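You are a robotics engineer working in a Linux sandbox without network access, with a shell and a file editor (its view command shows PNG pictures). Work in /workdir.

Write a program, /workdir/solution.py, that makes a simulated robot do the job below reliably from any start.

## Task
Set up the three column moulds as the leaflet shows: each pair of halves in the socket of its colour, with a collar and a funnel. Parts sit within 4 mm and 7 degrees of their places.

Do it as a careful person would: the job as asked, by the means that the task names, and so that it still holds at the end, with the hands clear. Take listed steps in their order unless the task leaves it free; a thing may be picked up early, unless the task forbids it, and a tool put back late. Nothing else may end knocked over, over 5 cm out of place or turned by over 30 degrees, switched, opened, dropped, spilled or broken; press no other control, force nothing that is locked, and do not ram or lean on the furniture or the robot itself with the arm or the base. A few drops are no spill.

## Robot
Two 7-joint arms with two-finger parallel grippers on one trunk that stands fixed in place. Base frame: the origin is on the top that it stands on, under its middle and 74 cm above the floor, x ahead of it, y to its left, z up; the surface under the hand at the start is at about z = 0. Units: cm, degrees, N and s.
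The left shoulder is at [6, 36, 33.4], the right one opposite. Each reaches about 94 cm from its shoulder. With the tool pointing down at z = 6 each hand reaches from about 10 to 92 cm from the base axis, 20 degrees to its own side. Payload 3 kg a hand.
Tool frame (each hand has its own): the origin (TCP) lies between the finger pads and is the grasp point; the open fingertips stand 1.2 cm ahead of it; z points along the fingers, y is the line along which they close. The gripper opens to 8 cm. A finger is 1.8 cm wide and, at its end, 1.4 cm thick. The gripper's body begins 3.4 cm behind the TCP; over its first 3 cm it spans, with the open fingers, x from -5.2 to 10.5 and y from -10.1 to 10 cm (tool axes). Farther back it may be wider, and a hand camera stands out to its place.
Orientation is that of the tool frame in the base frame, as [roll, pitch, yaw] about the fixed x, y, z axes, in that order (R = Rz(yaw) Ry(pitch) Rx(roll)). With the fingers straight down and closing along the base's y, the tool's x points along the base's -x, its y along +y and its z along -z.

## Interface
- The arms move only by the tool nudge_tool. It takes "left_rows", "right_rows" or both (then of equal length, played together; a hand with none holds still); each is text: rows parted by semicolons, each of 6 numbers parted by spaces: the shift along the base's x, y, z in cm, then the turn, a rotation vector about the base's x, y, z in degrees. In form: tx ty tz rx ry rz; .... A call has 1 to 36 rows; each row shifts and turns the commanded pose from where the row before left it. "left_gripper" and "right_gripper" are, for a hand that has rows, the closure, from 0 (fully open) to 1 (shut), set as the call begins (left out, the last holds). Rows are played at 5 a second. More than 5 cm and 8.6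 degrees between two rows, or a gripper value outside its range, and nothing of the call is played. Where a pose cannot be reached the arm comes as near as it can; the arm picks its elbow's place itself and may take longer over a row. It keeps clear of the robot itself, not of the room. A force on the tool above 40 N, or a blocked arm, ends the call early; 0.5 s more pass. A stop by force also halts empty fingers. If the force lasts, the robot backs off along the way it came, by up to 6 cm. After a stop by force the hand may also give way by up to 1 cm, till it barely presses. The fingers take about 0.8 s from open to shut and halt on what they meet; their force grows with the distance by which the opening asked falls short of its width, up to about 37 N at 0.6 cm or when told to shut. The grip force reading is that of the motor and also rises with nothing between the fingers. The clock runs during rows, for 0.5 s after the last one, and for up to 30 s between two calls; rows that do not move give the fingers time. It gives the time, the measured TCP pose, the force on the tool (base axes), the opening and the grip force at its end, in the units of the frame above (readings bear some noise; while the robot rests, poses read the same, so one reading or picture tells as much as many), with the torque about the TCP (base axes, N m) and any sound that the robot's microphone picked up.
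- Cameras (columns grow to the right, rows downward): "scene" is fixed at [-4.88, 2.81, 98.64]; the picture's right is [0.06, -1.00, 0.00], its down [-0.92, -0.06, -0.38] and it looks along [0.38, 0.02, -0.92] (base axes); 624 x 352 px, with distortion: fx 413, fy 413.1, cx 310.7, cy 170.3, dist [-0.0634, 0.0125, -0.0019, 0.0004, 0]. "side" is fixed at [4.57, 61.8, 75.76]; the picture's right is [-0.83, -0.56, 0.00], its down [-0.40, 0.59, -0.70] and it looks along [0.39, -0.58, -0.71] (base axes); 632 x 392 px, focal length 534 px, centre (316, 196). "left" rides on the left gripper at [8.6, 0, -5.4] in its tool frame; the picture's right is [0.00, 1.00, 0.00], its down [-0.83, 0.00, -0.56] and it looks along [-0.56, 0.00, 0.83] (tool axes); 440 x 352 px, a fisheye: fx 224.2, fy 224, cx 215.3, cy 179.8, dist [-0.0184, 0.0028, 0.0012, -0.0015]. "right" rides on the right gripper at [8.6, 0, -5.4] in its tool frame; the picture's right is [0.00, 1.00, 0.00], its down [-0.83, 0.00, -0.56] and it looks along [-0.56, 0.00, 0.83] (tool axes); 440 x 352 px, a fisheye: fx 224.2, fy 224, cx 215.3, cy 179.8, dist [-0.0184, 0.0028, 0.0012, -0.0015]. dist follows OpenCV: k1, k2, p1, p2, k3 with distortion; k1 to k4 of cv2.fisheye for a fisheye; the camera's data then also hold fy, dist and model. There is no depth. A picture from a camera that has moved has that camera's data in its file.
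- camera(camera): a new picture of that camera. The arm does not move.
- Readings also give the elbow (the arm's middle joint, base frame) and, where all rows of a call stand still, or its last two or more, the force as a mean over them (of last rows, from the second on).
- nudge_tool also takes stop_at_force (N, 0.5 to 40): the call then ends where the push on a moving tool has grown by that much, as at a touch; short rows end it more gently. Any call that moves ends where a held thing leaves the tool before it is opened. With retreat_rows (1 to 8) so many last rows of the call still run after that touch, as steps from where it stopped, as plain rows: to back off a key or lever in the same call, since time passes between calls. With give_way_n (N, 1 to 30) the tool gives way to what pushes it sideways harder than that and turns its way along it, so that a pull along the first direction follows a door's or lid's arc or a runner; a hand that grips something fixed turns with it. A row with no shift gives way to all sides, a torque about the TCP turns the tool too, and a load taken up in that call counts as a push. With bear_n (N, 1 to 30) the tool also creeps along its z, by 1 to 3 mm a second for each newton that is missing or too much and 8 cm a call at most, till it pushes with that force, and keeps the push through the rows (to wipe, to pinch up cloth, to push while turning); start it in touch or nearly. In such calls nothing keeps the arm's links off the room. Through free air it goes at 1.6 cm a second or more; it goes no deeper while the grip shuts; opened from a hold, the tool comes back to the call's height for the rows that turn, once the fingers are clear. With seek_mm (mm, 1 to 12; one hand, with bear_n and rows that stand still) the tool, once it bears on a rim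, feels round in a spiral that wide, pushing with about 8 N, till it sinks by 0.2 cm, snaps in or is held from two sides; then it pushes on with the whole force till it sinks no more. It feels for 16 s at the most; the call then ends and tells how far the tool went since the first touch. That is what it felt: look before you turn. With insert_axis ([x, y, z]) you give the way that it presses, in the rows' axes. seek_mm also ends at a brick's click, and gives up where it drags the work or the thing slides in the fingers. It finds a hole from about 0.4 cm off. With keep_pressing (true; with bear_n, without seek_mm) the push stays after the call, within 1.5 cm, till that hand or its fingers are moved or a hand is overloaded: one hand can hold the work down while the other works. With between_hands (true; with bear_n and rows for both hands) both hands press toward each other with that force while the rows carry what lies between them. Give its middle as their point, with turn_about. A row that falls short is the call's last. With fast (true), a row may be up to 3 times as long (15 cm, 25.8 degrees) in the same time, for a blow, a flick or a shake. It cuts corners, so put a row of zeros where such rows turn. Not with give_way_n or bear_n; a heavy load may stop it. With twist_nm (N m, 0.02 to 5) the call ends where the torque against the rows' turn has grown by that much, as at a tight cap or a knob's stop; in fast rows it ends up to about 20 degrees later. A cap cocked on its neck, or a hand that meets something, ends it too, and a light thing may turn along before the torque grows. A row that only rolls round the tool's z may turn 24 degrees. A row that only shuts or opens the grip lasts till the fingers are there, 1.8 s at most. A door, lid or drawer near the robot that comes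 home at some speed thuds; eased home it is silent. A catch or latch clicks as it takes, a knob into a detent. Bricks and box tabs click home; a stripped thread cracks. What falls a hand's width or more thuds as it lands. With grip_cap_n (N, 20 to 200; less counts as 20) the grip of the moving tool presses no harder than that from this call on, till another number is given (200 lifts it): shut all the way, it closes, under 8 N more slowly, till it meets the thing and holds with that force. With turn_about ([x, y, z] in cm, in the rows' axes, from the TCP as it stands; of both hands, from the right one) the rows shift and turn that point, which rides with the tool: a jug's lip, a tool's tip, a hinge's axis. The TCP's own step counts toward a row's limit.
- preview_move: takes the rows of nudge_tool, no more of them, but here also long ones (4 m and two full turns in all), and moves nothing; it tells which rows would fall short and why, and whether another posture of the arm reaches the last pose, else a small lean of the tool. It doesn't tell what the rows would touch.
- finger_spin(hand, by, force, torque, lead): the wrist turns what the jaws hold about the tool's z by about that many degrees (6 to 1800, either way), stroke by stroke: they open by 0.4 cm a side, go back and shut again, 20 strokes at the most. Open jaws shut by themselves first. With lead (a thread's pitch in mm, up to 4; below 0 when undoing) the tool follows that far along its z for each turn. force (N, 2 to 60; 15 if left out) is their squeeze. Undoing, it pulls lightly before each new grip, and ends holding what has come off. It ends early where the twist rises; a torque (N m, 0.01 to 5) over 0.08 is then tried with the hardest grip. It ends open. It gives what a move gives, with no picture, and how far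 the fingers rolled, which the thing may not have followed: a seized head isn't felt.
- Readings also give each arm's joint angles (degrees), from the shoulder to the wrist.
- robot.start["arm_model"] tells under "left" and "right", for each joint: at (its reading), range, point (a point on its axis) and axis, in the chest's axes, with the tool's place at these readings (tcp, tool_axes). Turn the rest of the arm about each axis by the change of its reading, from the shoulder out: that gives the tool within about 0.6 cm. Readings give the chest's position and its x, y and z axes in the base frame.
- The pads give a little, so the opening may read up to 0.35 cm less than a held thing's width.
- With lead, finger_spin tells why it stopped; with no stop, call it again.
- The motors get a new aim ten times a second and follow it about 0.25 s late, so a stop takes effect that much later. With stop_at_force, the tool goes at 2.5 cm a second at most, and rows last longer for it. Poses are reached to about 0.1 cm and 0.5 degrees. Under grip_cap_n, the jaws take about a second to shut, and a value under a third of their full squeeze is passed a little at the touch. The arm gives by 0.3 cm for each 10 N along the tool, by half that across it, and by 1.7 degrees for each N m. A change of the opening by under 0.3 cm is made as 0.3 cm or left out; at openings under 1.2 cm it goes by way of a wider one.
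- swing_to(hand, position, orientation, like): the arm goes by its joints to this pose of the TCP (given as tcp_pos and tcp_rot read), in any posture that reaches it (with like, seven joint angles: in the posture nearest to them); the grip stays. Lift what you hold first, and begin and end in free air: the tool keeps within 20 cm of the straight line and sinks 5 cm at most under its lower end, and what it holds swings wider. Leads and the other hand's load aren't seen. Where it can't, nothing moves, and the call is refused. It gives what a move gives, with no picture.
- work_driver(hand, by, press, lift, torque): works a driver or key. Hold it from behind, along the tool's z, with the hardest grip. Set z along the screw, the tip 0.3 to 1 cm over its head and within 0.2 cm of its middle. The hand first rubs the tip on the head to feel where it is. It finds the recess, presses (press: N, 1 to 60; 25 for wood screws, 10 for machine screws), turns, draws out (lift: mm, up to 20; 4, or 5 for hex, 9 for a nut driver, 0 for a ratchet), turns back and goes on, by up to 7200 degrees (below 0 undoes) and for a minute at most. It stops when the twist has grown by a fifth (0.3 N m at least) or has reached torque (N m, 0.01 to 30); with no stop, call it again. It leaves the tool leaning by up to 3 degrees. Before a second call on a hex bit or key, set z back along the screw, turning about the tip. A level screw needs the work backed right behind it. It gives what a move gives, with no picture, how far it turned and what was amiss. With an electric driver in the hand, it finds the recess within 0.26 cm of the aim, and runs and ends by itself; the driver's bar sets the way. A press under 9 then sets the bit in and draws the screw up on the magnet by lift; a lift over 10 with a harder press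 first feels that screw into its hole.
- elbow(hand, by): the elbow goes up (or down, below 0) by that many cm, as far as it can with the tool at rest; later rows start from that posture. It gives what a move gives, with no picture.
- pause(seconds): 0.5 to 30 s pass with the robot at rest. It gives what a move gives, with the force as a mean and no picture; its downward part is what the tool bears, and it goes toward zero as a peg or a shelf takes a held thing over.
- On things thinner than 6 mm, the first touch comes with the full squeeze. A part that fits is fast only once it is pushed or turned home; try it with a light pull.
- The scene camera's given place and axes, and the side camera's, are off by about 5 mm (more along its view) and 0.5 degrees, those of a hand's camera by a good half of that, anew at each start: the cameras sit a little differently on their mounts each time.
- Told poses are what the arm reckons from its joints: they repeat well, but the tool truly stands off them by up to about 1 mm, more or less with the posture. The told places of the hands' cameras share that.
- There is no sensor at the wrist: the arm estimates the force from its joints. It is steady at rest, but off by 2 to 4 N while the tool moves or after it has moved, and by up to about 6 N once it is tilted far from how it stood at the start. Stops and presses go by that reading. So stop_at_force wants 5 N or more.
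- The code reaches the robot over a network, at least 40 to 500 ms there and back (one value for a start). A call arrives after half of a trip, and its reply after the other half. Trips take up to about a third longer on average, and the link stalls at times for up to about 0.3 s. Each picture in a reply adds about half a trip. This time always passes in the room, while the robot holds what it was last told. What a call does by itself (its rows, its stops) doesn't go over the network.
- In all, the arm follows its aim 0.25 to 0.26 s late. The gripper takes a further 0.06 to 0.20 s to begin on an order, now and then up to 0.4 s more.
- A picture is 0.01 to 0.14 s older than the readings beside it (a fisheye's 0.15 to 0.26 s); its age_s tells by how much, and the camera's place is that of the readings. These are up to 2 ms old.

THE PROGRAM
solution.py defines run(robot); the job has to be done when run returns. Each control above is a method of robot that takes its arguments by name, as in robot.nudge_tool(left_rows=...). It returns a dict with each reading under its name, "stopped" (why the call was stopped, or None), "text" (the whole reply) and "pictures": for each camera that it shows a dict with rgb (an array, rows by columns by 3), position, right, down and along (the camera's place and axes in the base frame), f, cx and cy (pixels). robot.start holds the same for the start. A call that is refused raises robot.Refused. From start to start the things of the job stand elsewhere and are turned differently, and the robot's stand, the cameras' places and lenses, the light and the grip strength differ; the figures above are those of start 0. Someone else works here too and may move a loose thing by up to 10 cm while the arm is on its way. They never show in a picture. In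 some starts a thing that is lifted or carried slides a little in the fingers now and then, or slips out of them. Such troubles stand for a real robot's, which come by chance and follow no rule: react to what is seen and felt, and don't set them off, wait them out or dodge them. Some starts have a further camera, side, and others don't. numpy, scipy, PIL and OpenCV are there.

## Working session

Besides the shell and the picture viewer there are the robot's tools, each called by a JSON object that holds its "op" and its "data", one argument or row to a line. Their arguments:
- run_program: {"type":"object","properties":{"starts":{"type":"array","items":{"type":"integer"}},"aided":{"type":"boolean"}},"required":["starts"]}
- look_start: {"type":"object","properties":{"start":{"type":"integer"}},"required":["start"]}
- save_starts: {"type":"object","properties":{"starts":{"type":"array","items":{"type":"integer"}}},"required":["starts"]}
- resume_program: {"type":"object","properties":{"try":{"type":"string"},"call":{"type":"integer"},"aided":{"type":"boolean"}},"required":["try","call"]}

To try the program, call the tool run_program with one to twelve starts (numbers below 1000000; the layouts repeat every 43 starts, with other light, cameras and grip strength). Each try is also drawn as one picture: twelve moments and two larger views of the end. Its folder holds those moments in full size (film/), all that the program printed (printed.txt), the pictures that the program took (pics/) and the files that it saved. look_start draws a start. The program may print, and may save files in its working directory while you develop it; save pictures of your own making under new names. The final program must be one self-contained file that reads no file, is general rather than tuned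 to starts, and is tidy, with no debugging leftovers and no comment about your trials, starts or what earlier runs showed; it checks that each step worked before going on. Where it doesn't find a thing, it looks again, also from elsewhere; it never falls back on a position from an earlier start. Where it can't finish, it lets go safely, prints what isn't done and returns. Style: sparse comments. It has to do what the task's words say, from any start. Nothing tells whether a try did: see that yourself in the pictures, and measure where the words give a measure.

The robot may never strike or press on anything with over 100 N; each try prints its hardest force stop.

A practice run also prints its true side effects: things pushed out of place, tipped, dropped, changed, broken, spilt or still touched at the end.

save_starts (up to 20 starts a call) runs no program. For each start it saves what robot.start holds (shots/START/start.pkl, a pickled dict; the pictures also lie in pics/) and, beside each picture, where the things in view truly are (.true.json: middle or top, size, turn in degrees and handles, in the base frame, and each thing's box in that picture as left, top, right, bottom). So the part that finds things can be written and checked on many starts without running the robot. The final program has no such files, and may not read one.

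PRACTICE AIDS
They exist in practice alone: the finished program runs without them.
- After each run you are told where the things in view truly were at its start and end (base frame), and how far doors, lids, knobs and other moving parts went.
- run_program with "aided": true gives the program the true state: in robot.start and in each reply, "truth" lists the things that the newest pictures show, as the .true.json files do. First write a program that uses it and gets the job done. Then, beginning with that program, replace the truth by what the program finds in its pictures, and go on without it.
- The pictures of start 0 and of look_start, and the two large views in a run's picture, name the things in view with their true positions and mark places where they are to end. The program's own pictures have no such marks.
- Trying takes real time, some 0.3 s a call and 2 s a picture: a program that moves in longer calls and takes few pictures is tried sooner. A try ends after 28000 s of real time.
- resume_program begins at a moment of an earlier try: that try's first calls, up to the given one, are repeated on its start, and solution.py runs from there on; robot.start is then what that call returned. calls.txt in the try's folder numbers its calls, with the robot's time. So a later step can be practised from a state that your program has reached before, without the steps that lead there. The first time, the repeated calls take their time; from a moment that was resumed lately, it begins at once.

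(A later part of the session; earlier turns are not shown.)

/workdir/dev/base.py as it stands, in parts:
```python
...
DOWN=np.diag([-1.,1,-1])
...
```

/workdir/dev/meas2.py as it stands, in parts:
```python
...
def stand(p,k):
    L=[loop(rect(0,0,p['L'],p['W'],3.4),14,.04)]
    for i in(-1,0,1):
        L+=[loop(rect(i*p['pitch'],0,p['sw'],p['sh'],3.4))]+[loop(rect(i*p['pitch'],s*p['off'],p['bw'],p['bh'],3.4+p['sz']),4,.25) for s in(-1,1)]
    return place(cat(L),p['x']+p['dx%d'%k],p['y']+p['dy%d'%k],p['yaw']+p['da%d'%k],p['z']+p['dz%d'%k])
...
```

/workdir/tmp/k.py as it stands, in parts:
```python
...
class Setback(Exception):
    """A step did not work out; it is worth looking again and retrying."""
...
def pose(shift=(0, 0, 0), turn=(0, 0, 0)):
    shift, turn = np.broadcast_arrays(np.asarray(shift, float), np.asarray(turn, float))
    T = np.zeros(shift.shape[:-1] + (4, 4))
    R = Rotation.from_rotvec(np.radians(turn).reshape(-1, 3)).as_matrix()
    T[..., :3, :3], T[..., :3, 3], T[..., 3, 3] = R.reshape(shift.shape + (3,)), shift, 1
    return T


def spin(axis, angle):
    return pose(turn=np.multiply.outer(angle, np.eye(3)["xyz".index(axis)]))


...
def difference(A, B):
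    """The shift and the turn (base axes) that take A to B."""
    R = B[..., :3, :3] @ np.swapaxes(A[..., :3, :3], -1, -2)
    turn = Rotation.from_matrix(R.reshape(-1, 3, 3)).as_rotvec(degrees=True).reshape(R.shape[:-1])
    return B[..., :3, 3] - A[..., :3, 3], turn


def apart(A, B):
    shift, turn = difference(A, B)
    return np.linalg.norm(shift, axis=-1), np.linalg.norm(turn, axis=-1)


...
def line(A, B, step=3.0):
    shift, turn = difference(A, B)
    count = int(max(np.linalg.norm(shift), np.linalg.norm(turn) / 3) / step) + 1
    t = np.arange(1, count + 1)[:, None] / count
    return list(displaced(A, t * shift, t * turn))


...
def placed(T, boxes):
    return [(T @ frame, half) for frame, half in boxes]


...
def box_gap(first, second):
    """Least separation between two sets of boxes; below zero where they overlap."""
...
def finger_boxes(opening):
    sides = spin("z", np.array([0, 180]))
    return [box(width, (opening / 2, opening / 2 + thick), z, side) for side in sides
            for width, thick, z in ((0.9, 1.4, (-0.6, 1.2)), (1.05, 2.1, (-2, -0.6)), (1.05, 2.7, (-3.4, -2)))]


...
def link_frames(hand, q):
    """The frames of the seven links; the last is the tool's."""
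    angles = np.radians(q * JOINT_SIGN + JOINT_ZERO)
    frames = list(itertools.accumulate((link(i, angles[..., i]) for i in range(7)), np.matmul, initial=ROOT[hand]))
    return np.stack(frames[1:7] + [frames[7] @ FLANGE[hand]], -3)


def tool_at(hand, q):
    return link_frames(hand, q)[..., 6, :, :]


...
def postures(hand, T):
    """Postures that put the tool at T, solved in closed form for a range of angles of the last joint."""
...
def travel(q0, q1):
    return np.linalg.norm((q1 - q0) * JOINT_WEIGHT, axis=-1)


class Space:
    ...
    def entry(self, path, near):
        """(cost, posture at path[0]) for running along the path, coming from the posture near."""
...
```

View /workdir/start0/pics/000_scene.png

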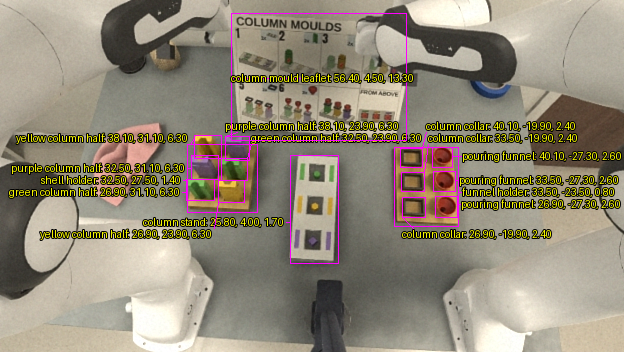

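```bash
cd /workdir; ls runs/005_start0 runs/005_start0/pics; cat runs/005_start0/printed.txt | head -30; cat dev/mont.py; cat shots/0/pics/000_scene.true.json | head -60; cat dev/e1.py
```

```text
runs/005_start0:
calls.txt
film
film.png
pics
printed.txt
shots.pkl
solution.py

runs/005_start0/pics:
000_left.json
000_left.png
000_right.json
000_right.png
000_scene.json
000_scene.png
000_side.json
000_side.png
002_left.json
002_left.png
007_left.json
007_left.png
010_left.json
010_left.png
012_left.json
012_left.png
014_left.json
014_left.png
017_left.json
017_left.png
019_left.json
019_left.png
022_left.json
022_left.png
024_left.json
024_left.png
027_left.json
027_left.png
032_right.json
032_right.png
034_right.json
034_right.png
037_right.json
037_right.png
039_right.json
039_right.png
042_right.json
042_right.png
043_scene.json
043_scene.png
left go [40 29 30] -> [40.02, 29.06, 29.99] [-180.0, 0.2, 180.0] F [1.5, 0.1, 1.1] gap 8.0 0.1 q [2.7, -34.8, 8.7, 156.5, 5.8, 57.9, 6.8] None [] t 1.4
time_s: 1.4
left_tcp_pos: [40.02, 29.06, 29.99]
left_tcp_rot: [-180.0, 0.2, 180.0]
left_ft_force: [1.5, 0.1, 1.1]
left_moment: [0.08, 0.05, -0.04]
left_finger_gap: 8.0
left_grasp_force: 0.1
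left_joint angles: [2.7, -34.8, 8.7, 156.5, 5.8, 57.9, 6.8]
left_elbow: [-5.41, 35.3, 63.99]
right_tcp_pos: [50.6, -12.61, 27.23]
right_tcp_rot: [-180.0, 0.0, -180.0]
right_ft_force: [-0.1, -0.1, -0.1]
right_moment: [0.0, 0.0, 0.0]
right_finger_gap: 8.0
right_grasp_force: 0.0
right_joint angles: [22.8, -3.4, 4.9, 131.9, 0.3, 51.5, 27.4]
right_elbow: [11.6, -32.91, 65.4]
left joints allow a turn about the tool's z of: [270.0, -150.0]
chest position: [-0.0, 0.02, 33.4]
chest axes: [[1.0, 0.0, 0.0], [0.0, 1.0, 0.0], [0.0, 0.0, 1.0]]
dict_keys(['stopped', 'text', 'time_s', 'left_tcp_pos', 'left_tcp_rot', 'left_ft_force', 'left_moment', 'left_finger_gap', 'left_grasp_force', 'left_joint angles', 'left_elbow', 'right_tcp_pos', 'right_tcp_rot', 'right_ft_force', 'right_moment', 'right_finger_gap', 'right_grasp_force', 'right_joint angles', 'right_elbow', "left joints allow a turn about the tool's z of", 'chest position', 'chest axes', 'truth', 'pictures'])
taken dict_keys(['stopped', 'text', 'taken', 'truth', 'pictures'])
{'stopped': None, 'text': "left hand would fall short: row 1 (row 1: the arm would meet the robot's body; short by 16.5 cm and 0.0 degrees; no clear posture reaches the last pose from here)", 'left hand would fall short': "row 1 (row 1: the arm would meet the robot's body; short by 16.5 cm and 0.0 degrees; no clear posture reaches the last pose from here)", 'truth': [{'name': 'column stand', 'centre': [25.8, 4.0, 1.7], 'size': [26.0, 10.0, 3.4], 'yaw': 180.0, 'tilt': 0, 'foot_top_z': [0.0, 3.4]}, {'name': 'green column half', 'centre': [26.9, 31.1, 6.3], 'size': [4.4, 1.8, 11.0], 'yaw': -90.0, 'tilt': 0, 'foot_top_z': [0.8, 11.8]}, {'name': 'green column half', 'centre': [32.5, 23.9, 6.3], 'size': [4.4, 1.8, 11.0], 'yaw': -90.0, 'tilt': 0, 'foot_top_z': [0.8,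 11.8]}, {'name': 'column collar', 'centre': [26.9, -19.9, 2.4], 'size': [5.1, 4.3, 1.6], 'yaw': -90.0, 'tilt': 0, 'foot_top_z': [1.6, 3.2]}, {'name': 'pouring funnel', 'centre': [26.9, -27.3, 2.6], 'size': [4.8, 4.6, 4.5], 'yaw': 90.0, 'tilt': 0, 'foot_top_z': [0.3, 4.8]}, {'name': 'yellow column half', 'centre': [26.9, 23.9, 6.3], 'size': [4.4, 1.8, 11.0], 'yaw': 90.0, 'tilt': 0, 'foot_top_z': [0.8, 11.8]}, {'name': 'yellow column half', 'centre': [38.1, 31.1, 6.3], 'size': [4.4, 1.8, 11.0], 'yaw': -90.0, 'tilt': 0, 'foot_top_z': [0.8, 11.8]}, {'name': 'column collar', 'centre': [33.5, -19.9, 2.4], 'size': [5.1, 4.3, 1.6], 'yaw': -90.0, 'tilt': 0, 'foot_top_z': [1.6, 3.2]}, {'name': 'pouring funnel', 'centre': [33.5, -27.3, 2.6], 'size': [4.8, 4.6, 4.5], 'yaw': 90.0, 'tilt': 0, 'foot_top_z': [0.3, 4.8]}, {'name': 'purple column half', 'centre': [32.5, 31.1, 6.3], 'size': [4.4, 1.8, 11.0], 'yaw': 90.0, 'tilt': 0, 'foot_top_z': [0.8, 11.8]}, {'name': 'purple column half', 'centre': [38.1, 23.9, 6.3], 'size': [4.4, 1.8, 11.0], 'yaw': 90.0, 'tilt': 0, 'foot_top_z': [0.8, 11.8]}, {'name': 'column collar', 'centre': [40.1, -19.9, 2.4], 'size': [5.1, 4.3, 1.6], 'yaw': -90.0, 'tilt': 0, 'foot_top_z': [1.6, 3.2]}, {'name': 'pouring funnel', 'centre': [40.1, -27.3, 2.6], 'size': [4.8, 4.6, 4.5], 'yaw': 90.0, 'tilt': 0, 'foot_top_z': [0.3, 4.8]}, {'name': 'column mould leaflet', 'centre': [56.4, 4.5, 13.3], 'size': [42.0, 19.3, 26.5], 'yaw': -92.0, 'tilt': 0, 'foot_top_z': [0.0, 26.5]}, {'name': 'shell holder', 'centre': [32.5, 27.5, 1.4], 'size': [15.0, 17.0, 2.8], 'yaw': -90.0, 'tilt': 0, 'foot_top_z': [0.0, 2.8]}, {'name': 'funnel holder', 'centre': [33.5, -23.5, 0.8], 'size': [15.0, 20.0, 1.6], 'yaw': -90.0, 'tilt': 0, 'foot_top_z': [0.0, 1.6]}], 'pictures': {}}
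{'stopped': None, 'text': "left hand would fall short: row 1 (row 1: the arm would meet the robot's body; short by 16.3 cm and 98.0 degrees; no clear posture reaches the last pose from here)", 'left hand would fall short': "row 1 (row 1: the arm would meet the robot's body; short by 16.3 cm and 98.0 degrees; no clear posture reaches the last pose from here)", 'truth': [{'name': 'column stand', 'centre': [25.8, 4.0, 1.7], 'size': [26.0, 10.0, 3.4], 'yaw': 180.0, 'tilt': 0, 'foot_top_z': [0.0, 3.4]}, {'name': 'green column half', 'centre': [26.9, 31.1, 6.3], 'size': [4.4, 1.8, 11.0], 'yaw': -90.0, 'tilt': 0, 'foot_top_z': [0.8, 11.8]}, {'name': 'green column half', 'centre': [32.5, 23.9, 6.3], 'size': [4.4, 1.8, 11.0], 'yaw': -90.0, 'tilt': 0, 'foot_top_z': [0.8, 11.8]}, {'name': 'column collar', 'centre': [26.9, -19.9, 2.4], 'size': [5.1, 4.3, 1.6], 'yaw': -90.0, 'tilt': 0, 'foot_top_z': [1.6, 3.2]}, {'name': 'pouring funnel', 'centre': [26.9, -27.3, 2.6], 'size': [4.8, 4.6, 4.5], 'yaw': 90.0, 'tilt': 0, 'foot_top_z': [0.3, 4.8]}, {'name': 'yellow column half', 'centre': [26.9, 23.9, 6.3], 'size': [4.4, 1.8, 11.0], 'yaw': 90.0, 'tilt': 0, 'foot_top_z': [0.8, 11.8]}, {'name': 'yellow column half', 'centre': [38.1, 31.1, 6.3], 'size': [4.4, 1.8, 11.0], 'yaw': -90.0, 'tilt': 0, 'foot_top_z': [0.8, 11.8]}, {'name': 'column collar', 'centre': [33.5, -19.9, 2.4], 'size': [5.1, 4.3, 1.6], 'yaw': -90.0, 'tilt': 0, 'foot_top_z': [1.6, 3.2]}, {'name': 'pouring funnel', 'centre': [33.5, -27.3, 2.6], 'size': [4.8, 4.6, 4.5], 'yaw': 90.0, 'tilt': 0, 'foot_top_z': [0.3, 4.8]}, {'name': 'purple column half', 'centre': [32.5, 31.1, 6.3], 'size': [4.4, 1.8, 11.0], 'yaw': 90.0, 'tilt': 0, 'foot_top_z': [0.8, 11.8]}, {'name': 'purple column half', 'centre': [38.1, 23.9, 6.3], 'size': [4.4,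 1.8, 11.0], 'yaw': 90.0, 'tilt': 0, 'foot_top_z': [0.8, 11.8]}, {'name': 'column collar', 'centre': [40.1, -19.9, 2.4], 'size': [5.1, 4.3, 1.6], 'yaw': -90.0, 'tilt': 0, 'foot_top_z': [1.6, 3.2]}, {'name': 'pouring funnel', 'centre': [40.1, -27.3, 2.6], 'size': [4.8, 4.6, 4.5], 'yaw': 90.0, 'tilt': 0, 'foot_top_z': [0.3, 4.8]}, {'name': 'column mould leaflet', 'centre': [56.4, 4.5, 13.3], 'size': [42.0, 19.3, 26.5], 'yaw': -92.0, 'tilt': 0, 'foot_top_z': [0.0, 26.5]}, {'name': 'shell holder', 'centre': [32.5, 27.5, 1.4], 'size': [15.0, 17.0, 2.8], 'yaw': -90.0, 'tilt': 0, 'foot_top_z': [0.0, 2.8]}, {'name': 'funnel holder', 'centre': [33.5, -23.5, 0.8], 'size': [15.0, 20.0, 1.6], 'yaw': -90.0, 'tilt': 0, 'foot_top_z': [0.0, 1.6]}], 'pictures': {}}
{'stopped': None, 'text': "left hand would fall short: row 1 (row 1: the arm would meet the robot's body; short by 12.2 cm and 0.0 degrees; no clear posture reaches the last pose from here; it does with the tool turned by [-11.0, 11.0, 0.0] degrees about the base axes)", 'left hand would fall short': "row 1 (row 1: the arm would meet the robot's body; short by 12.2 cm and 0.0 degrees; no clear posture reaches the last pose from here; it does with the tool turned by [-11.0, 11.0, 0.0] degrees about the base axes)", 'truth': [{'name': 'column stand', 'centre': [25.8, 4.0, 1.7], 'size': [26.0, 10.0, 3.4], 'yaw': 180.0, 'tilt': 0, 'foot_top_z': [0.0, 3.4]}, {'name': 'green column half', 'centre': [26.9, 31.1, 6.3], 'size': [4.4, 1.8, 11.0], 'yaw': -90.0, 'tilt': 0, 'foot_top_z': [0.8, 11.8]}, {'name': 'green column half', 'centre': [32.5, 23.9, 6.3], 'size': [4.4, 1.8, 11.0], 'yaw': -90.0, 'tilt': 0, 'foot_top_z': [0.8, 11.8]}, {'name': 'column collar', 'centre': [26.9, -19.9, 2.4], 'size': [5.1, 4.3, 1.6], 'yaw': -90.0, 'tilt': 0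, 'foot_top_z': [1.6, 3.2]}, {'name': 'pouring funnel', 'centre': [26.9, -27.3, 2.6], 'size': [4.8, 4.6, 4.5], 'yaw': 90.0, 'tilt': 0, 'foot_top_z': [0.3, 4.8]}, {'name': 'yellow column half', 'centre': [26.9, 23.9, 6.3], 'size': [4.4, 1.8, 11.0], 'yaw': 90.0, 'tilt': 0, 'foot_top_z': [0.8, 11.8]}, {'name': 'yellow column half', 'centre': [38.1, 31.1, 6.3], 'size': [4.4, 1.8, 11.0], 'yaw': -90.0, 'tilt': 0, 'foot_top_z': [0.8, 11.8]}, {'name': 'column collar', 'centre': [33.5, -19.9, 2.4], 'size': [5.1, 4.3, 1.6], 'yaw': -90.0, 'tilt': 0, 'foot_top_z': [1.6, 3.2]}, {'name': 'pouring funnel', 'centre': [33.5, -27.3, 2.6], 'size': [4.8, 4.6, 4.5], 'yaw': 90.0, 'tilt': 0, 'foot_top_z': [0.3, 4.8]}, {'name': 'purple column half', 'centre': [32.5, 31.1, 6.3], 'size': [4.4, 1.8, 11.0], 'yaw': 90.0, 'tilt': 0, 'foot_top_z': [0.8, 11.8]}, {'name': 'purple column half', 'centre': [38.1, 23.9, 6.3], 'size': [4.4, 1.8, 11.0], 'yaw': 90.0, 'tilt': 0, 'foot_top_z': [0.8, 11.8]}, {'name': 'column collar', 'centre': [40.1, -19.9, 2.4], 'size': [5.1, 4.3, 1.6], 'yaw': -90.0, 'tilt': 0, 'foot_top_z': [1.6, 3.2]}, {'name': 'pouring funnel', 'centre': [40.1, -27.3, 2.6], 'size': [4.8, 4.6, 4.5], 'yaw': 90.0, 'tilt': 0, 'foot_top_z': [0.3, 4.8]}, {'name': 'column mould leaflet', 'centre': [56.4, 4.5, 13.3], 'size': [42.0, 19.3, 26.5], 'yaw': -92.0, 'tilt': 0, 'foot_top_z': [0.0, 26.5]}, {'name': 'shell holder', 'centre': [32.5, 27.5, 1.4], 'size': [15.0, 17.0, 2.8], 'yaw': -90.0, 'tilt': 0, 'foot_top_z': [0.0, 2.8]}, {'name': 'funnel holder', 'centre': [33.5, -23.5, 0.8], 'size': [15.0, 20.0, 1.6], 'yaw': -90.0, 'tilt': 0, 'foot_top_z': [0.0, 1.6]}], 'pictures': {}}
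left go [30.  27.5 20. ] -> [30.05, 27.49, 19.97] [179.9, 0.1, 180.0] F [0.7, -0.8, -0.1] gap 8.0 0.0 q [-29.7, -74.9, 63.9, 173.9, 62.5, 77.5, -24.0] None [] t 4.8
left go [26.9 23.9 14. ] -> [29.02, 26.1, 17.89] [179.8, -0.4, 180.0] F [0.6, -0.2, 1.5] gap 8.0 0.0 q [-34.0, -98.7, 77.6, 173.6, 78.3, 100.3, -27.7] None [] t 6.3
left go [32.5 23.9 14. ] -> [29.28, 25.93, 17.56] [179.8, -0.5, 180.0] F [-0.1, -0.5, 2.4] gap 8.0 0.0 q [-34.3, -98.2, 78.6, 173.2, 79.2, 99.9, -27.6] None [] t 7.5
left go [32.5 31.1 14. ] -> [29.27, 25.93, 17.57] [179.9, -0.5, 180.0] F [0.1, -0.5, 2.3] gap 8.0 0.1 q [-34.3, -98.2, 78.6, 173.2, 79.3, 99.8, -27.6] None [] t 8.7
import sys,cv2,numpy as np
def mont(ims,cols,out,scale=1):
    ims=[cv2.resize(i,None,fx=scale,fy=scale,interpolation=cv2.INTER_CUBIC) for i in ims]
    h=max(i.shape[0] for i in ims);w=max(i.shape[1] for i in ims)
    ims=[cv2.copyMakeBorder(i,0,h-i.shape[0],0,w-i.shape[1],cv2.BORDER_CONSTANT) for i in ims]
    while len(ims)%cols: ims.append(np.zeros_like(ims[0]))
    cv2.imwrite(out,np.vstack([np.hstack(ims[r:r+cols]) for r in range(0,len(ims),cols)]))
if __name__=='__main__':
    mont([cv2.putText(cv2.imread(f),f.split('/')[-1][:-4],(3,14),0,.45,(0,0,255),1) for f in sys.argv[4:]],int(sys.argv[2]),sys.argv[1],float(sys.argv[3]))
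{"time_s": 0.0, "things": [{"name": "column stand", "centre": [25.8, 4.0, 1.7], "size": [26.0, 10.0, 3.4], "yaw": 180.0, "tilt": 0, "foot_top_z": [0.0, 3.4], "box": [290, 155, 338, 263]}, {"name": "green column half", "centre": [26.9, 31.1, 6.3], "size": [4.4, 1.8, 11.0], "yaw": -90.0, "tilt": 0, "foot_top_z": [0.8, 11.8], "box": [186, 179, 214, 200]}, {"name": "green column half", "centre": [32.5, 23.9, 6.3], "size": [4.4, 1.8, 11.0], "yaw": -90.0, "tilt": 0, "foot_top_z": [0.8, 11.8], "box": [221, 158, 247, 180]}, {"name": "column collar", "centre": [26.9, -19.9, 2.4], "size": [5.1, 4.3, 1.6], "yaw": -90.0, "tilt": 0, "foot_top_z": [1.6, 3.2], "box": [402, 197, 425, 217]}, {"name": "pouring funnel", "centre": [26.9, -27.3, 2.6], "size": [4.8, 4.6, 4.5], "yaw": 90.0, "tilt": 0, "foot_top_z": [0.3, 4.8], "box": [435, 196, 457, 217]}, {"name": "yellow column half", "centre": [26.9, 23.9, 6.3], "size": [4.4, 1.8, 11.0], "yaw": 90.0, "tilt": 0, "foot_top_z": [0.8, 11.8], "box": [218, 180, 244, 202]}, {"name": "yellow column half", "centre": [38.1, 31.1, 6.3], "size": [4.4, 1.8, 11.0], "yaw": -90.0, "tilt": 0, "foot_top_z": [0.8, 11.8], "box": [194, 135, 221, 158]}, {"name": "column collar", "centre": [33.5, -19.9, 2.4], "size": [5.1, 4.3, 1.6], "yaw": -90.0, "tilt": 0, "foot_top_z": [1.6, 3.2], "box": [401, 172, 424, 191]}, {"name": "pouring funnel", "centre": [33.5, -27.3, 2.6], "size": [4.8, 4.6, 4.5], "yaw": 90.0, "tilt": 0, "foot_top_z": [0.3, 4.8], "box": [433, 171, 455, 191]}, {"name": "purple column half", "centre": [32.5, 31.1, 6.3], "size": [4.4, 1.8, 11.0], "yaw": 90.0, "tilt": 0, "foot_top_z": [0.8, 11.8], "box": [191, 155, 218, 179]}, {"name": "purple column half", "centre": [38.1, 23.9, 6.3], "size": [4.4, 1.8, 11.0], "yaw": 90.0, "tilt": 0, "foot_top_z": [0.8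, 11.8], "box": [225, 136, 249, 160]}, {"name": "column collar", "centre": [40.1, -19.9, 2.4], "size": [5.1, 4.3, 1.6], "yaw": -90.0, "tilt": 0, "foot_top_z": [1.6, 3.2], "box": [400, 148, 422, 167]}, {"name": "pouring funnel", "centre": [40.1, -27.3, 2.6], "size": [4.8, 4.6, 4.5], "yaw": 90.0, "tilt": 0, "foot_top_z": [0.3, 4.8], "box": [432, 147, 452, 167]}, {"name": "column mould leaflet", "centre": [56.4, 4.5, 13.3], "size": [42.0, 19.3, 26.5], "yaw": -92.0, "tilt": 0, "foot_top_z": [0.0, 26.5], "box": [231, 13, 406, 140]}, {"name": "funnel holder", "centre": [33.5, -23.5, 0.8], "size": [15.0, 20.0, 1.6], "yaw": -90.0, "tilt": 0, "foot_top_z": [0.0, 1.6], "box": [394, 147, 458, 226]}, {"name": "shell holder", "centre": [32.5, 27.5, 1.4], "size": [15.0, 17.0, 2.8], "yaw": -90.0, "tilt": 0, "foot_top_z": [0.0, 2.8], "box": [187, 144, 257, 212]}]}def run(robot):
    h=H(robot)
    r=h.go('left',[40,29,30],DOWN)
    print(r['text']); print(r.keys())
    r=h.shot('left'); print(r['text'],r.keys())
    print(robot.preview_move(left_rows='-23 2 -19 0 0 0'))
    print(robot.preview_move(left_rows='-23 2 -19 0 0 180'))
    print(robot.preview_move(left_rows='-18 2 -19 0 0 0'))
    h.go('left',[30,27.5,20],DOWN); h.shot('left')
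    h.go('left',[26.9,23.9,14],DOWN); h.shot('left')
    h.go('left',[32.5,23.9,14],DOWN); h.shot('left')
    h.go('left',[32.5,31.1,14],DOWN); h.shot('left')
    h.go('left',[32.5,27.5,14],Rz(-90)@DOWN); h.shot('left')
    h.go('left',[26,4,20],Rz(-90)@DOWN); h.shot('left')
    h.go('left',[26,4,8],Rz(-90)@DOWN); h.shot('left')
    h.go('left',[26,4,6],DOWN); h.shot('left')
    h.go('left',[26,4,12],Ry(34)@DOWN); h.shot('left')
    h.go('left',[26,4,25],DOWN)
    h.go('left',[40,35,30],DOWN)
    h.go('right',[38,-24,27],DOWN);h.shot('right')
    h.go('right',[33.5,-23.5,12],DOWN);h.shot('right')
    h.go('right',[33.5,-19.9,7],DOWN);h.shot('right')
    h.go('right',[33.5,-27.3,7],DOWN);h.shot('right')
    h.go('right',[33.5,-25,7],Rz(90)@DOWN);h.shot('right')
    h.shot('scene')
    h.save()
```

```bash
cd /workdir; python dev/mont.py tmp/a.png 3 1.4 runs/005_start0/pics/{002,007,010,017,019,022,034,037,039}_*.png
```

```text
(no output)
```

View /workdir/tmp/a.png

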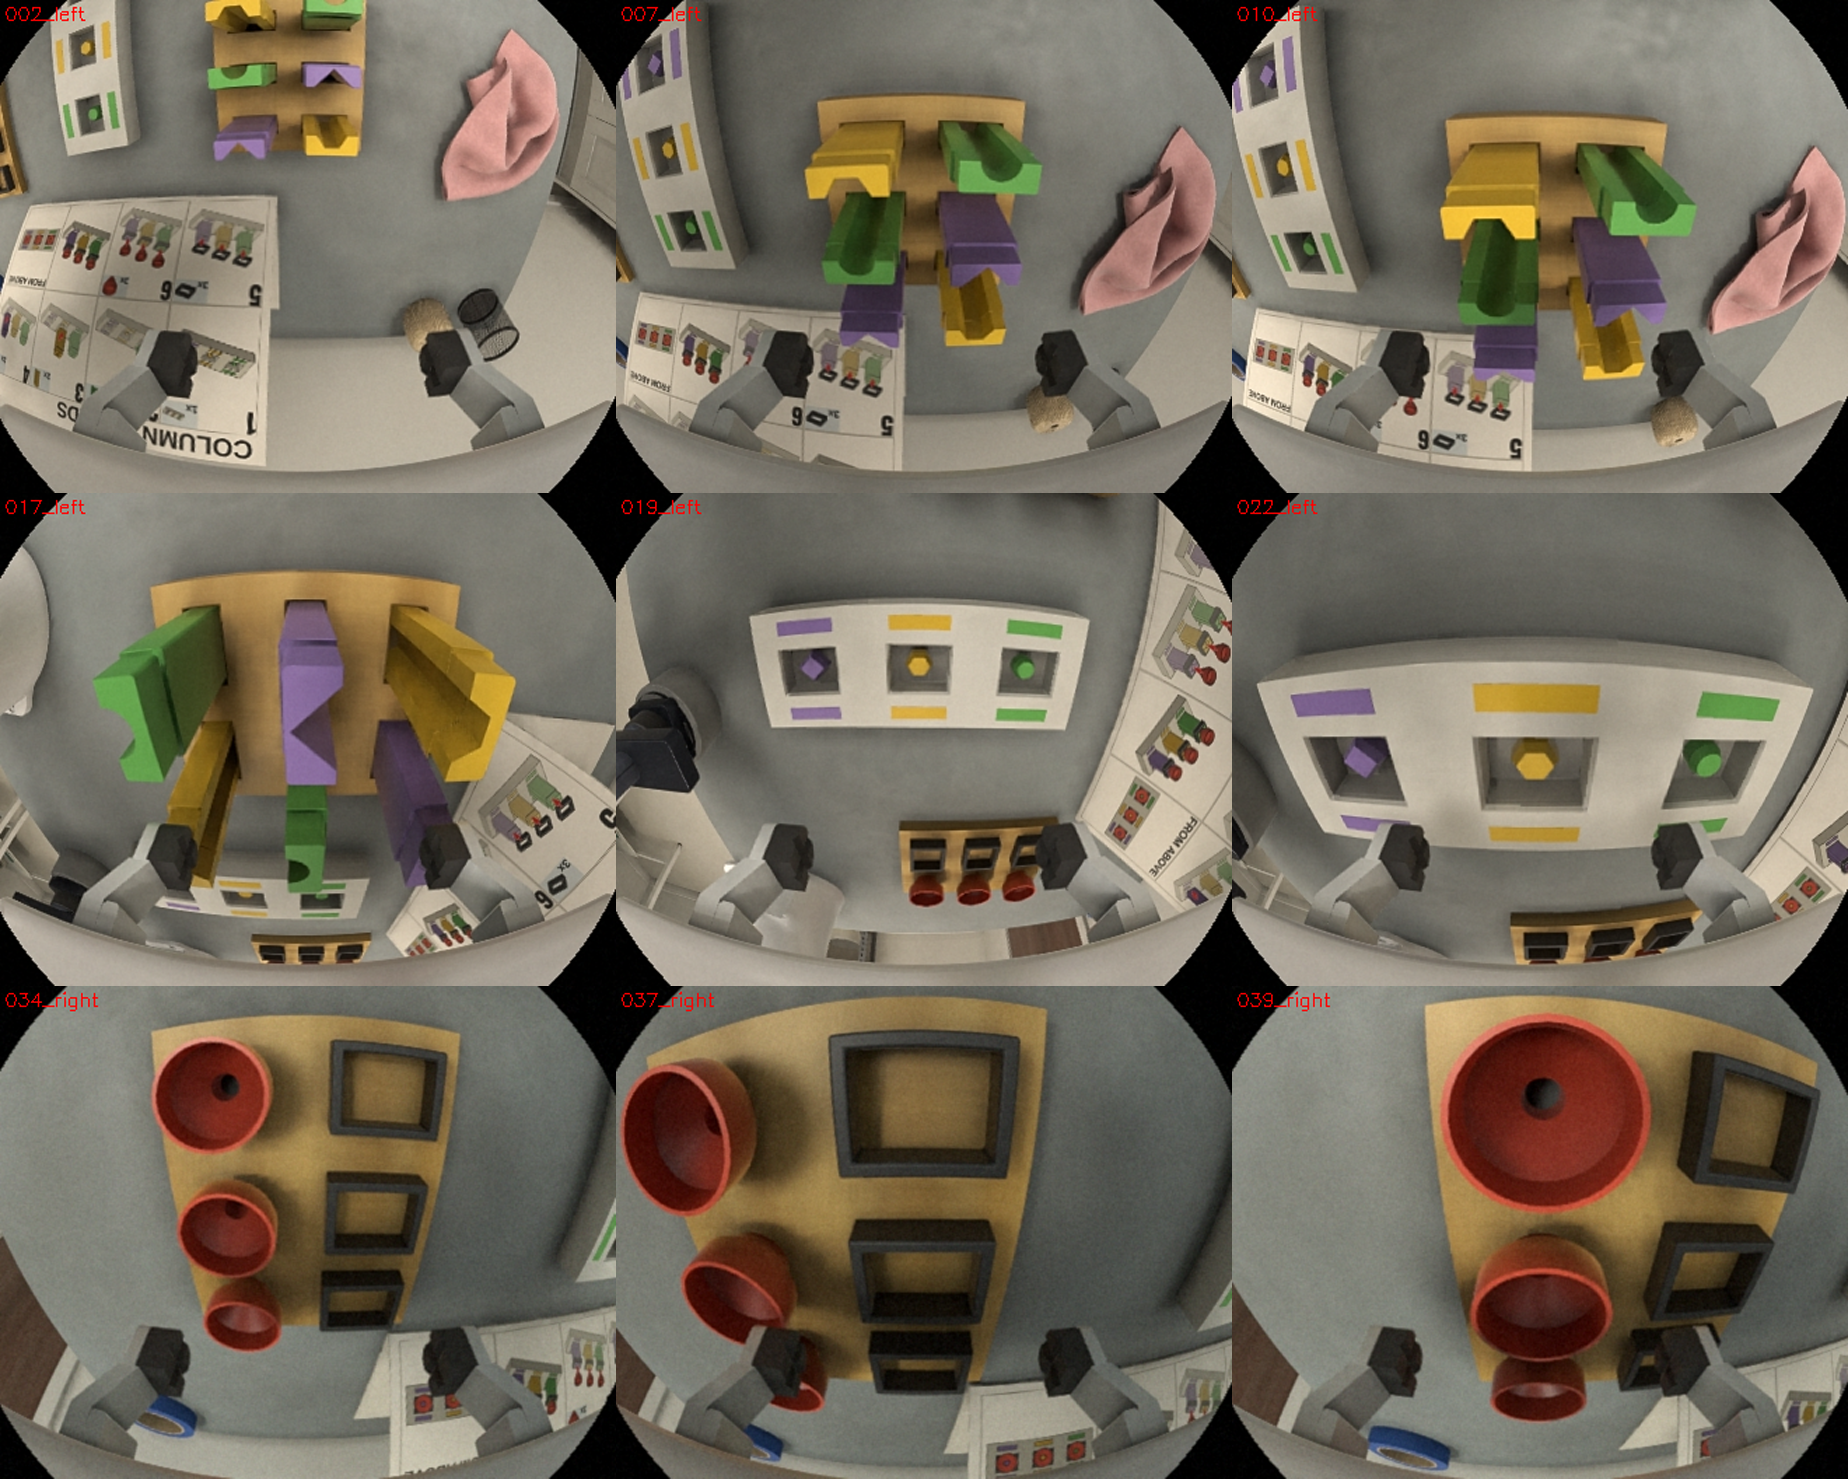

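```bash
cd /workdir; python dev/mont.py tmp/a.png 4 0.7 $(ls shots/{1,2,3,5,7,8,11,13,14,17,19,23,25,29,31,37,41,44,47,50,53,56}/pics/000_side.png 2>/dev/null | head -12); python - <<'E'
import json,glob
for s in range(43):
    th=json.load(open(f'shots/{s}/pics/000_scene.true.json'))['things']
    odd=[(t['name'][-6:],t['centre'],t['yaw'],t['tilt']) for t in th if 'size' in t and (t['tilt']>2 or ('half' in t['name'] and t['centre'][2]<6) or ('funnel' in t['name'] and 'holder' not in t['name'] and t['centre'][2]<2.5))]
    print(s,odd)
E
```

```text
0 []
1 []
2 [('collar', [22.8, -24.2, 2.2], -152.0, 26)]
3 [('collar', [22.8, -15.6, 2.1], -178.0, 33), ('funnel', [40.6, -27.7, 2.3], 17.0, 0)]
4 [('funnel', [26.4, -30.3, 1.8], -12.0, 64), ('funnel', [43.5, -27.9, 2.3], 84.0, 0)]
5 [('funnel', [25.3, -40.2, 1.7], 83.0, 61)]
6 []
7 []
8 []
9 []
10 []
11 []
12 [('funnel', [18.8, -35.0, 1.8], -179.0, 61), ('n half', [21.9, 18.9, 5.5], 5.0, 0), ('collar', [38.8, -19.7, 1.8], -79.0, 23)]
13 []
14 [('n half', [36.1, 40.5, 5.5], -54.0, 0)]
15 [('collar', [17.5, -11.8, 1.9], -90.0, 34), ('funnel', [20.8, -25.1, 1.8], -31.0, 64)]
16 [('funnel', [35.6, -27.7, 2.3], 7.0, 0)]
17 []
18 []
19 [('funnel', [22.1, -34.0, 1.7], -177.0, 63), ('n half', [37.2, 26.3, 5.5], 86.0, 0)]
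20 [('funnel', [18.3, -32.7, 2.3], -159.0, 0)]
21 []
22 []
23 [('n half', [24.8, 31.1, 5.5], 176.0, 0), ('funnel', [37.9, -37.9, 2.3], 160.0, 0)]
24 [('n half', [42.0, 23.9, 5.5], 89.0, 0)]
25 [('funnel', [28.0, -37.2, 2.3], 82.0, 10)]
26 [('funnel', [23.5, -30.2, 1.8], -44.0, 64)]
27 []
28 [('n half', [24.8, 19.0, 5.5], 1.0, 0)]
29 []
30 []
31 []
32 [('funnel', [19.3, -29.9, 1.8], 160.0, 63)]
33 [('funnel', [26.4, -32.4, 2.3], 144.0, 0), ('n half', [42.1, 22.0, 5.5], 90.0, 0)]
34 [('funnel', [41.9, -25.1, 1.8], 35.0, 61)]
35 [('collar', [33.6, -16.8, 1.9], -162.0, 21)]
36 [('n half', [33.1, 36.1, 5.5], 180.0, 0)]
37 []
38 [('n half', [26.4, 31.2, 5.5], -179.0, 0)]
39 [('funnel', [26.7, -37.5, 2.3], -9.0, 0), ('collar', [44.3, -25.6, 2.1], -6.0, 30)]
40 []
41 []
42 [('funnel', [18.7, -27.9, 2.3], 163.0, 0), ('n half', [18.2, 24.8, 5.5], 148.0, 0), ('funnel', [35.8, -27.9, 2.3], -36.0, 0)]
```

View /workdir/tmp/a.png

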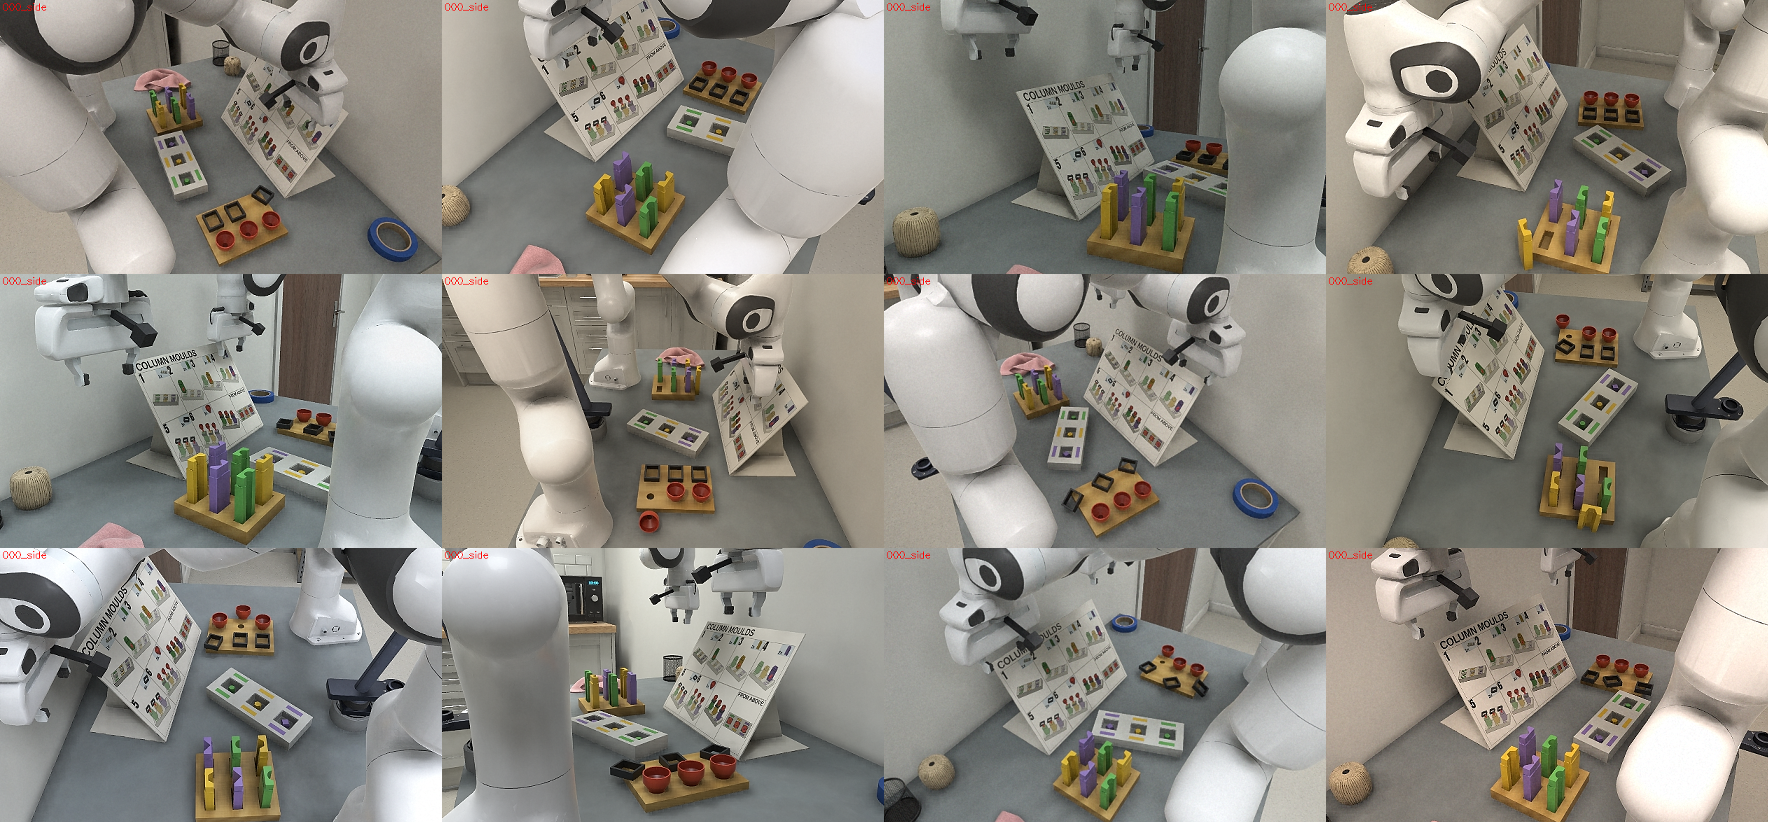

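```bash
cd /workdir; cat > src/c_things.py <<'E'

# ---------------------------------------------------------------- the things

SOCKET_X = dict(zip(COLOURS, (-8.5, 0, 8.5)))
SOCKET_FLOOR, STAND_TOP = 1.4, 3.4
SEAT_HEIGHT = {"half": SOCKET_FLOOR + 5.5, "collar": SOCKET_FLOOR + 10, "funnel": SOCKET_FLOOR + 11.6}
LEAFLET_FACE = pose((0, -9.65, 0), (-28, 0, 0))


def disc(radius, z):
    return [box(radius, 0.42 * radius, z, spin("z", a)) for a in (0, 45, 90, 135)]


# A part's origin is its middle, a fixture's lies on the table. A half's groove faces its -y.
SOLIDS = {
    "half": [box(2.2, 0.9, (-5.5, 3.7)), box(2, (-0.9, 0.7), (3.7, 5.5))],
    "collar": [box(2.55, (1.7, 2.15), 0.8, spin("z", a)) for a in (0, 180)]
              + [box((2.1, 2.55), 2.15, 0.8, spin("z", a)) for a in (0, 180)],
    "funnel": disc(2.38, (0.6, 2.25)) + disc(1.5, (-0.6, 0.6)) + [box(0.6, 0.6, (-2.25, -0.6))],
    "stand": [box(13, 5, (0, STAND_TOP))],
    "rack": [box(7.5, 8.5, (0, 2.8))],
    "tray": [box(7.5, 10, (0, 1.6))],
    "leaflet": [box(21, (0, 10), (0, 30), LEAFLET_FACE), box(90, (12, 40), (0, 150))],
}
EXTENT = {"half": (2.2, 0.9, 5.5), "collar": (2.55, 2.15, 0.8), "funnel": (2.38, 2.38, 2.25)}
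TABLE = box(200, 200, (-10, 0))
CORNERS = np.array(list(itertools.product((-1, 1), repeat=3)))


class Thing:
    def __init__(self, kind, colour, T):
        self.kind, self.colour, self.T = kind, colour, T
        self.seat = None

    def __str__(self):
        return f"{self.colour} half" if self.kind == "half" else self.kind

    def solids(self):
        return placed(self.T, SOLIDS[self.kind])


def seats(kind, colour, stand):
    """The poses in which a part of this kind is in place on the column of this colour."""
    middle = stand.T @ pose((SOCKET_X[colour], 0, SEAT_HEIGHT[kind]))
    if kind == "half":
        return list(middle @ spin("z", np.array([0, 180])) @ pose((0, 0.9, 0)))
    if kind == "collar":
        return [middle @ spin("z", a) @ spin("x", b) for a in (0, 180) for b in (0, 180)]
    return list(middle @ spin("z", np.arange(0, 360, 30)))


# ---------------------------------------------------------------- grasps

# tool: its pose in the part's frame; fits: whether the part can be seated from this grasp.
Grasp = namedtuple("Grasp", "cost tool width opening fits")
Plan = namedtuple("Plan", "hand part grasp goal")
LEANS = (0, 10, -10, 20, -20, 30, -30, 40, -40, 50, -50)


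def pinch(point, closing, lean):
    """Both tool poses that close along the level direction closing and lean about it."""
    return pose(point) @ spin("z", closing - 90) @ spin("y", lean) @ DOWN @ spin("z", np.array([0, 180]))


def tip_depth(lean):
    return 1.2 * np.cos(np.radians(lean)) + 0.9 * abs(np.sin(np.radians(lean)))


def half_grasps():
    for lean in LEANS:
        for y in (0.2, 0.55, 0.9):
            for cost, z, width in ((0, 3.2, 4.4), (1.5, 3.85 + tip_depth(lean), 4.0)):
                for tool in pinch((0, y, z), 0, lean):
                    yield Grasp(cost + y * 2 + abs(lean) / 12, tool, width, width + 1, True)
    for lean in (45, 60, 90, -45, -60, -90):
        for y, z in itertools.product((0.5, 0.8, -0.5, -0.8), (2.6, 0)):
            for tool in pinch((0, y, z), 0, lean):
                yield Grasp(6, tool, 4.4, 5.4, z > 0)
    for lean, side, z in itertools.product((45, 60, 90), (1, -1), (2.5, 0)):
        for tool in pinch((1.7 * side, 0, z), 90, lean * side):
            yield Grasp(8, tool, 1.8, 3, False)


def collar_grasps():
    for lean, flip in itertools.product(LEANS, spin("x", np.array([0, 180]))):
        z = tip_depth(lean) - 0.6
        for closing, width in ((90, 4.3), (0, 5.1)):
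            for cost, along, up in ((0, 0, 0), (1.5, 0, 0.5), (3, 1.1, 0), (3, -1.1, 0), (4, 1.1, 0.5), (4, -1.1, 0.5)):
                for tool in pinch((along * (closing == 90), along * (closing == 0), z + up), closing, lean):
                    yield Grasp(cost + abs(lean) / 8, flip @ tool, width, width + 0.9, True)
        for closing, wall in ((0, 2.325), (90, 1.925), (180, 2.325), (270, 1.925)):
            for tool in spin("z", closing) @ pinch((wall, 0, z), 0, lean):
                yield Grasp(5 + abs(lean) / 8, flip @ tool, 0.45, 1.4, False)


def funnel_grasps():
    for closing, lean in itertools.product(range(0, 180, 30), LEANS + (60, -60, 90, -90, 120, -120, 150, -150)):
        for tool in pinch((0, 0, 1.7), closing, lean):
            yield Grasp(abs(lean) / 12, tool, 4.76, 5.7, abs(lean) <= 60)


GRASPS = {"half": list(half_grasps()), "collar": list(collar_grasps()), "funnel": list(funnel_grasps())}
E
cat > src/d_plan.py <<'E'

# ---------------------------------------------------------------- planning

RISE = (0, 0.7, 1.5, 3, 5, 8, 12)


def tilt_cost(tool):
    lean = np.degrees(np.arccos(np.clip(-tool[2, 2], -1, 1)))
    return (lean / 20) ** 2 if lean < 56 else np.inf


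def clearance_cost(tool, grasp, solids):
    """How tight it is for the hand to come straight down to this pose, and to shut and open there."""
    fingers = finger_boxes(grasp.opening) + finger_boxes(grasp.width - 0.3)[::3]
    lifts = pose(np.outer(RISE, (0, 0, 1))) @ tool
    gaps = []
    for boxes, least in ((fingers, 0.08), (HAND_BODY, 0.45)):
        gaps.append(box_gap([b for T in lifts for b in placed(T, boxes)], solids) - least)
        if gaps[-1] < 0:
            return np.inf
    return 5 * max(0.4 - gaps[0], 0) + 3 * max(1.2 - gaps[1], 0)


class Planner:
    """Chooses the hand, the part, the grasp and the goal of one carry."""

    def __init__(self, world, body):
        self.world, self.known = world, {}
        self.joints = {hand: body.joints(hand) for hand in HANDS}
        self.spaces = {hand: world.work_space(hand) for hand in HANDS}
        self.idle = {hand: travel(self.joints[hand], PARK) < 10 for hand in HANDS}

    def remembered(self, function, *arguments):
        key = (function.__name__,) + tuple(np.round(a, 2).tobytes() if isinstance(a, np.ndarray) else id(a)
                                           for a in arguments)
        if key not in self.known:
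            self.known[key] = function(*arguments)
        return self.known[key]

    def room(self, part, grasp, T):
        tool = T @ grasp.tool
        if box_gap(placed(tool, HAND_BODY), placed(T, SOLIDS[part.kind])) < 0.4:
            return np.inf
        return clearance_cost(tool, grasp, self.world.solids(part))

    def reach(self, hand, tool, top):
        return self.spaces[hand].entry([top, tool], self.joints[hand])[0]

    def stages(self, plan):
        """The costs of a plan, the ones that are quick to work out first."""
        hand, part, grasp, goal = plan
        for T in (part.T, goal):
            yield self.remembered(self.room, part, grasp, T)
        for T in (part.T, goal):
            tool = T @ grasp.tool
            yield self.remembered(self.reach, hand, tool, self.world.hover(tool, part, T))

    def best(self, options):
        """options: (cost, part, grasp, goal). The cheapest plan that can be carried out, or None."""
        queue = []
        for cost, part, grasp, goal in options:
            cost += grasp.cost + tilt_cost(part.T @ grasp.tool) + tilt_cost(goal @ grasp.tool)
            if np.isfinite(cost):
                cost += apart(part.T, goal)[1] / 180
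                for hand in HANDS:
                    plan = Plan(hand, part, grasp, goal)
                    queue.append((cost + 2 * self.idle[hand] + 4 * HOPE, len(queue), plan, self.stages(plan)))
        heapq.heapify(queue)
        while queue:
            cost, index, plan, stages = heapq.heappop(queue)
            more = next(stages, None)
            if more is None:
                self.cost = cost
                return plan
            if np.isfinite(more):
                heapq.heappush(queue, (cost + more - HOPE, index, plan, stages))
        return None


HOPE = 1.5
E
cat > src/e_body.py <<'E'

# ---------------------------------------------------------------- moving

class Body:
    """The robot's controls, in terms of poses and postures."""

    def __init__(self, robot):
        self.robot, self.state = robot, robot.start
        self.rng = np.random.default_rng(0)

    def tool(self, hand):
        T = pose(self.state[hand + "_tcp_pos"])
        T[:3, :3] = Rotation.from_euler("xyz", self.state[hand + "_tcp_rot"], degrees=True).as_matrix()
        return T

    def joints(self, hand):
        return np.array(self.state[hand + "_joint angles"], float)

    def opening(self, hand):
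        return self.state[hand + "_finger_gap"]

    def force(self, hand):
        return np.array(self.state[hand + "_ft_force"], float)

    def rows(self, hand, targets, step):
        path = [self.tool(hand)]
        for target in targets:
            path += line(path[-1], target, step)
        return [" ".join(f"{v:.4f}" for v in np.r_[difference(a, b)]) for a, b in itertools.pairwise(path)]

    def play(self, hand, rows, **options):
        """Plays the rows; tells why they were cut short, or None."""
        for first in range(0, len(rows), 36):
            self.state = self.robot.nudge_tool(**{hand + "_rows": ";".join(rows[first:first + 36])}, **options)
            if self.state["stopped"]:
                return self.state["stopped"]
        return None

    def move(self, hand, *targets, step=2.5):
        stopped = self.play(hand, self.rows(hand, targets, step))
        distance, angle = apart(self.tool(hand), targets[-1])
        if stopped or distance > 0.6 or angle > 3:
            raise Setback(f"the {hand} hand did not get there: {stopped or 'it fell short'}")

    def feel(self, hand, *targets, step=0.15, force=6):
        """Moves slowly, till a touch; tells whether there was one."""
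        return bool(self.play(hand, self.rows(hand, targets, step), stop_at_force=force))

    def grip(self, hand, opening):
        self.play(hand, ["0 0 0 0 0 0"] * 3, **{hand + "_gripper": float(np.clip(1 - opening / 8, 0, 1))})

    def swing(self, hand, goal, space, load=()):
        """Goes to the posture goal by short joint moves."""
        route = space.route(self.joints(hand), goal, load, self.rng)
        if route is None:
            raise Setback(f"no clear way for the {hand} arm")
        for via in route:
            start = self.joints(hand)
            for q in np.linspace(start, via, int(np.abs((via - start) * JOINT_WEIGHT).max() / 45) + 2)[1:]:
                T = tool_at(hand, q)
                angles = Rotation.from_matrix(T[:3, :3]).as_euler("xyz", degrees=True)
                try:
                    self.state = self.robot.swing_to(hand=hand, position=T[:3, 3].tolist(),
                                                     orientation=angles.tolist(), like=q.tolist())
                except self.robot.Refused as refusal:
                    raise Setback(f"the {hand} arm cannot swing: {refusal}") from None
                if self.state["stopped"]:
                    raise Setback(f"the {hand} arm was stopped: {self.state['stopped']}")
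E
python - <<'E'
import numpy as np
src=''.join(open(f'src/{n}.py').read() for n in ('a_head','b_arm','c_things'))
exec(src)
print({k:len(v) for k,v in GRASPS.items()})
for q in ([25,-25,-112,128,-24,62,0],[-60,-35,0,120,0,65,0],[-75,-40,0,130,0,70,0],[-45,-45,-20,130,-10,80,0],[20,-40,-100,110,-40,70,0],[-90,-30,0,120,0,60,0]):
    q=np.array(q,float);F=link_frames('right',q);print(q,F[6,:3,3].round(1),F[6,:3,2].round(2),'elbow',F[3,:3,3].round(1))
E
```

```text
{'half': 252, 'collar': 704, 'funnel': 228}
[  25.  -25. -112.  128.  -24.   62.    0.] [  7.4 -83.5  17.4] [ 0.01  0.28 -0.96] elbow [ -5.4 -49.8  60.7]
[-60. -35.   0. 120.   0.  65.   0.] [ 28.1 -74.2  62.1] [ 0.25 -0.43 -0.87] elbow [  0.3 -26.2  64. ]
[-75. -40.   0. 130.   0.  70.   0.] [ 16.3 -74.4  54.7] [ 0.09 -0.33 -0.94] elbow [  2.4 -22.5  62.9]
[-45. -45. -20. 130. -10.  80.   0.] [ 16.9 -70.8  53.2] [ 0.17 -0.16 -0.97] elbow [ -7.9 -26.1  61.2]
[  20.  -40. -100.  110.  -40.   70.    0.] [  4.5 -94.6  27.3] [ 0.03  0.04 -1.  ] elbow [-11.3 -51.   56.7]
[-90. -30.   0. 120.   0.  60.   0.] [  6.  -83.7  59.6] [-0.   -0.5  -0.87] elbow [  6.  -27.3  64.9]
```

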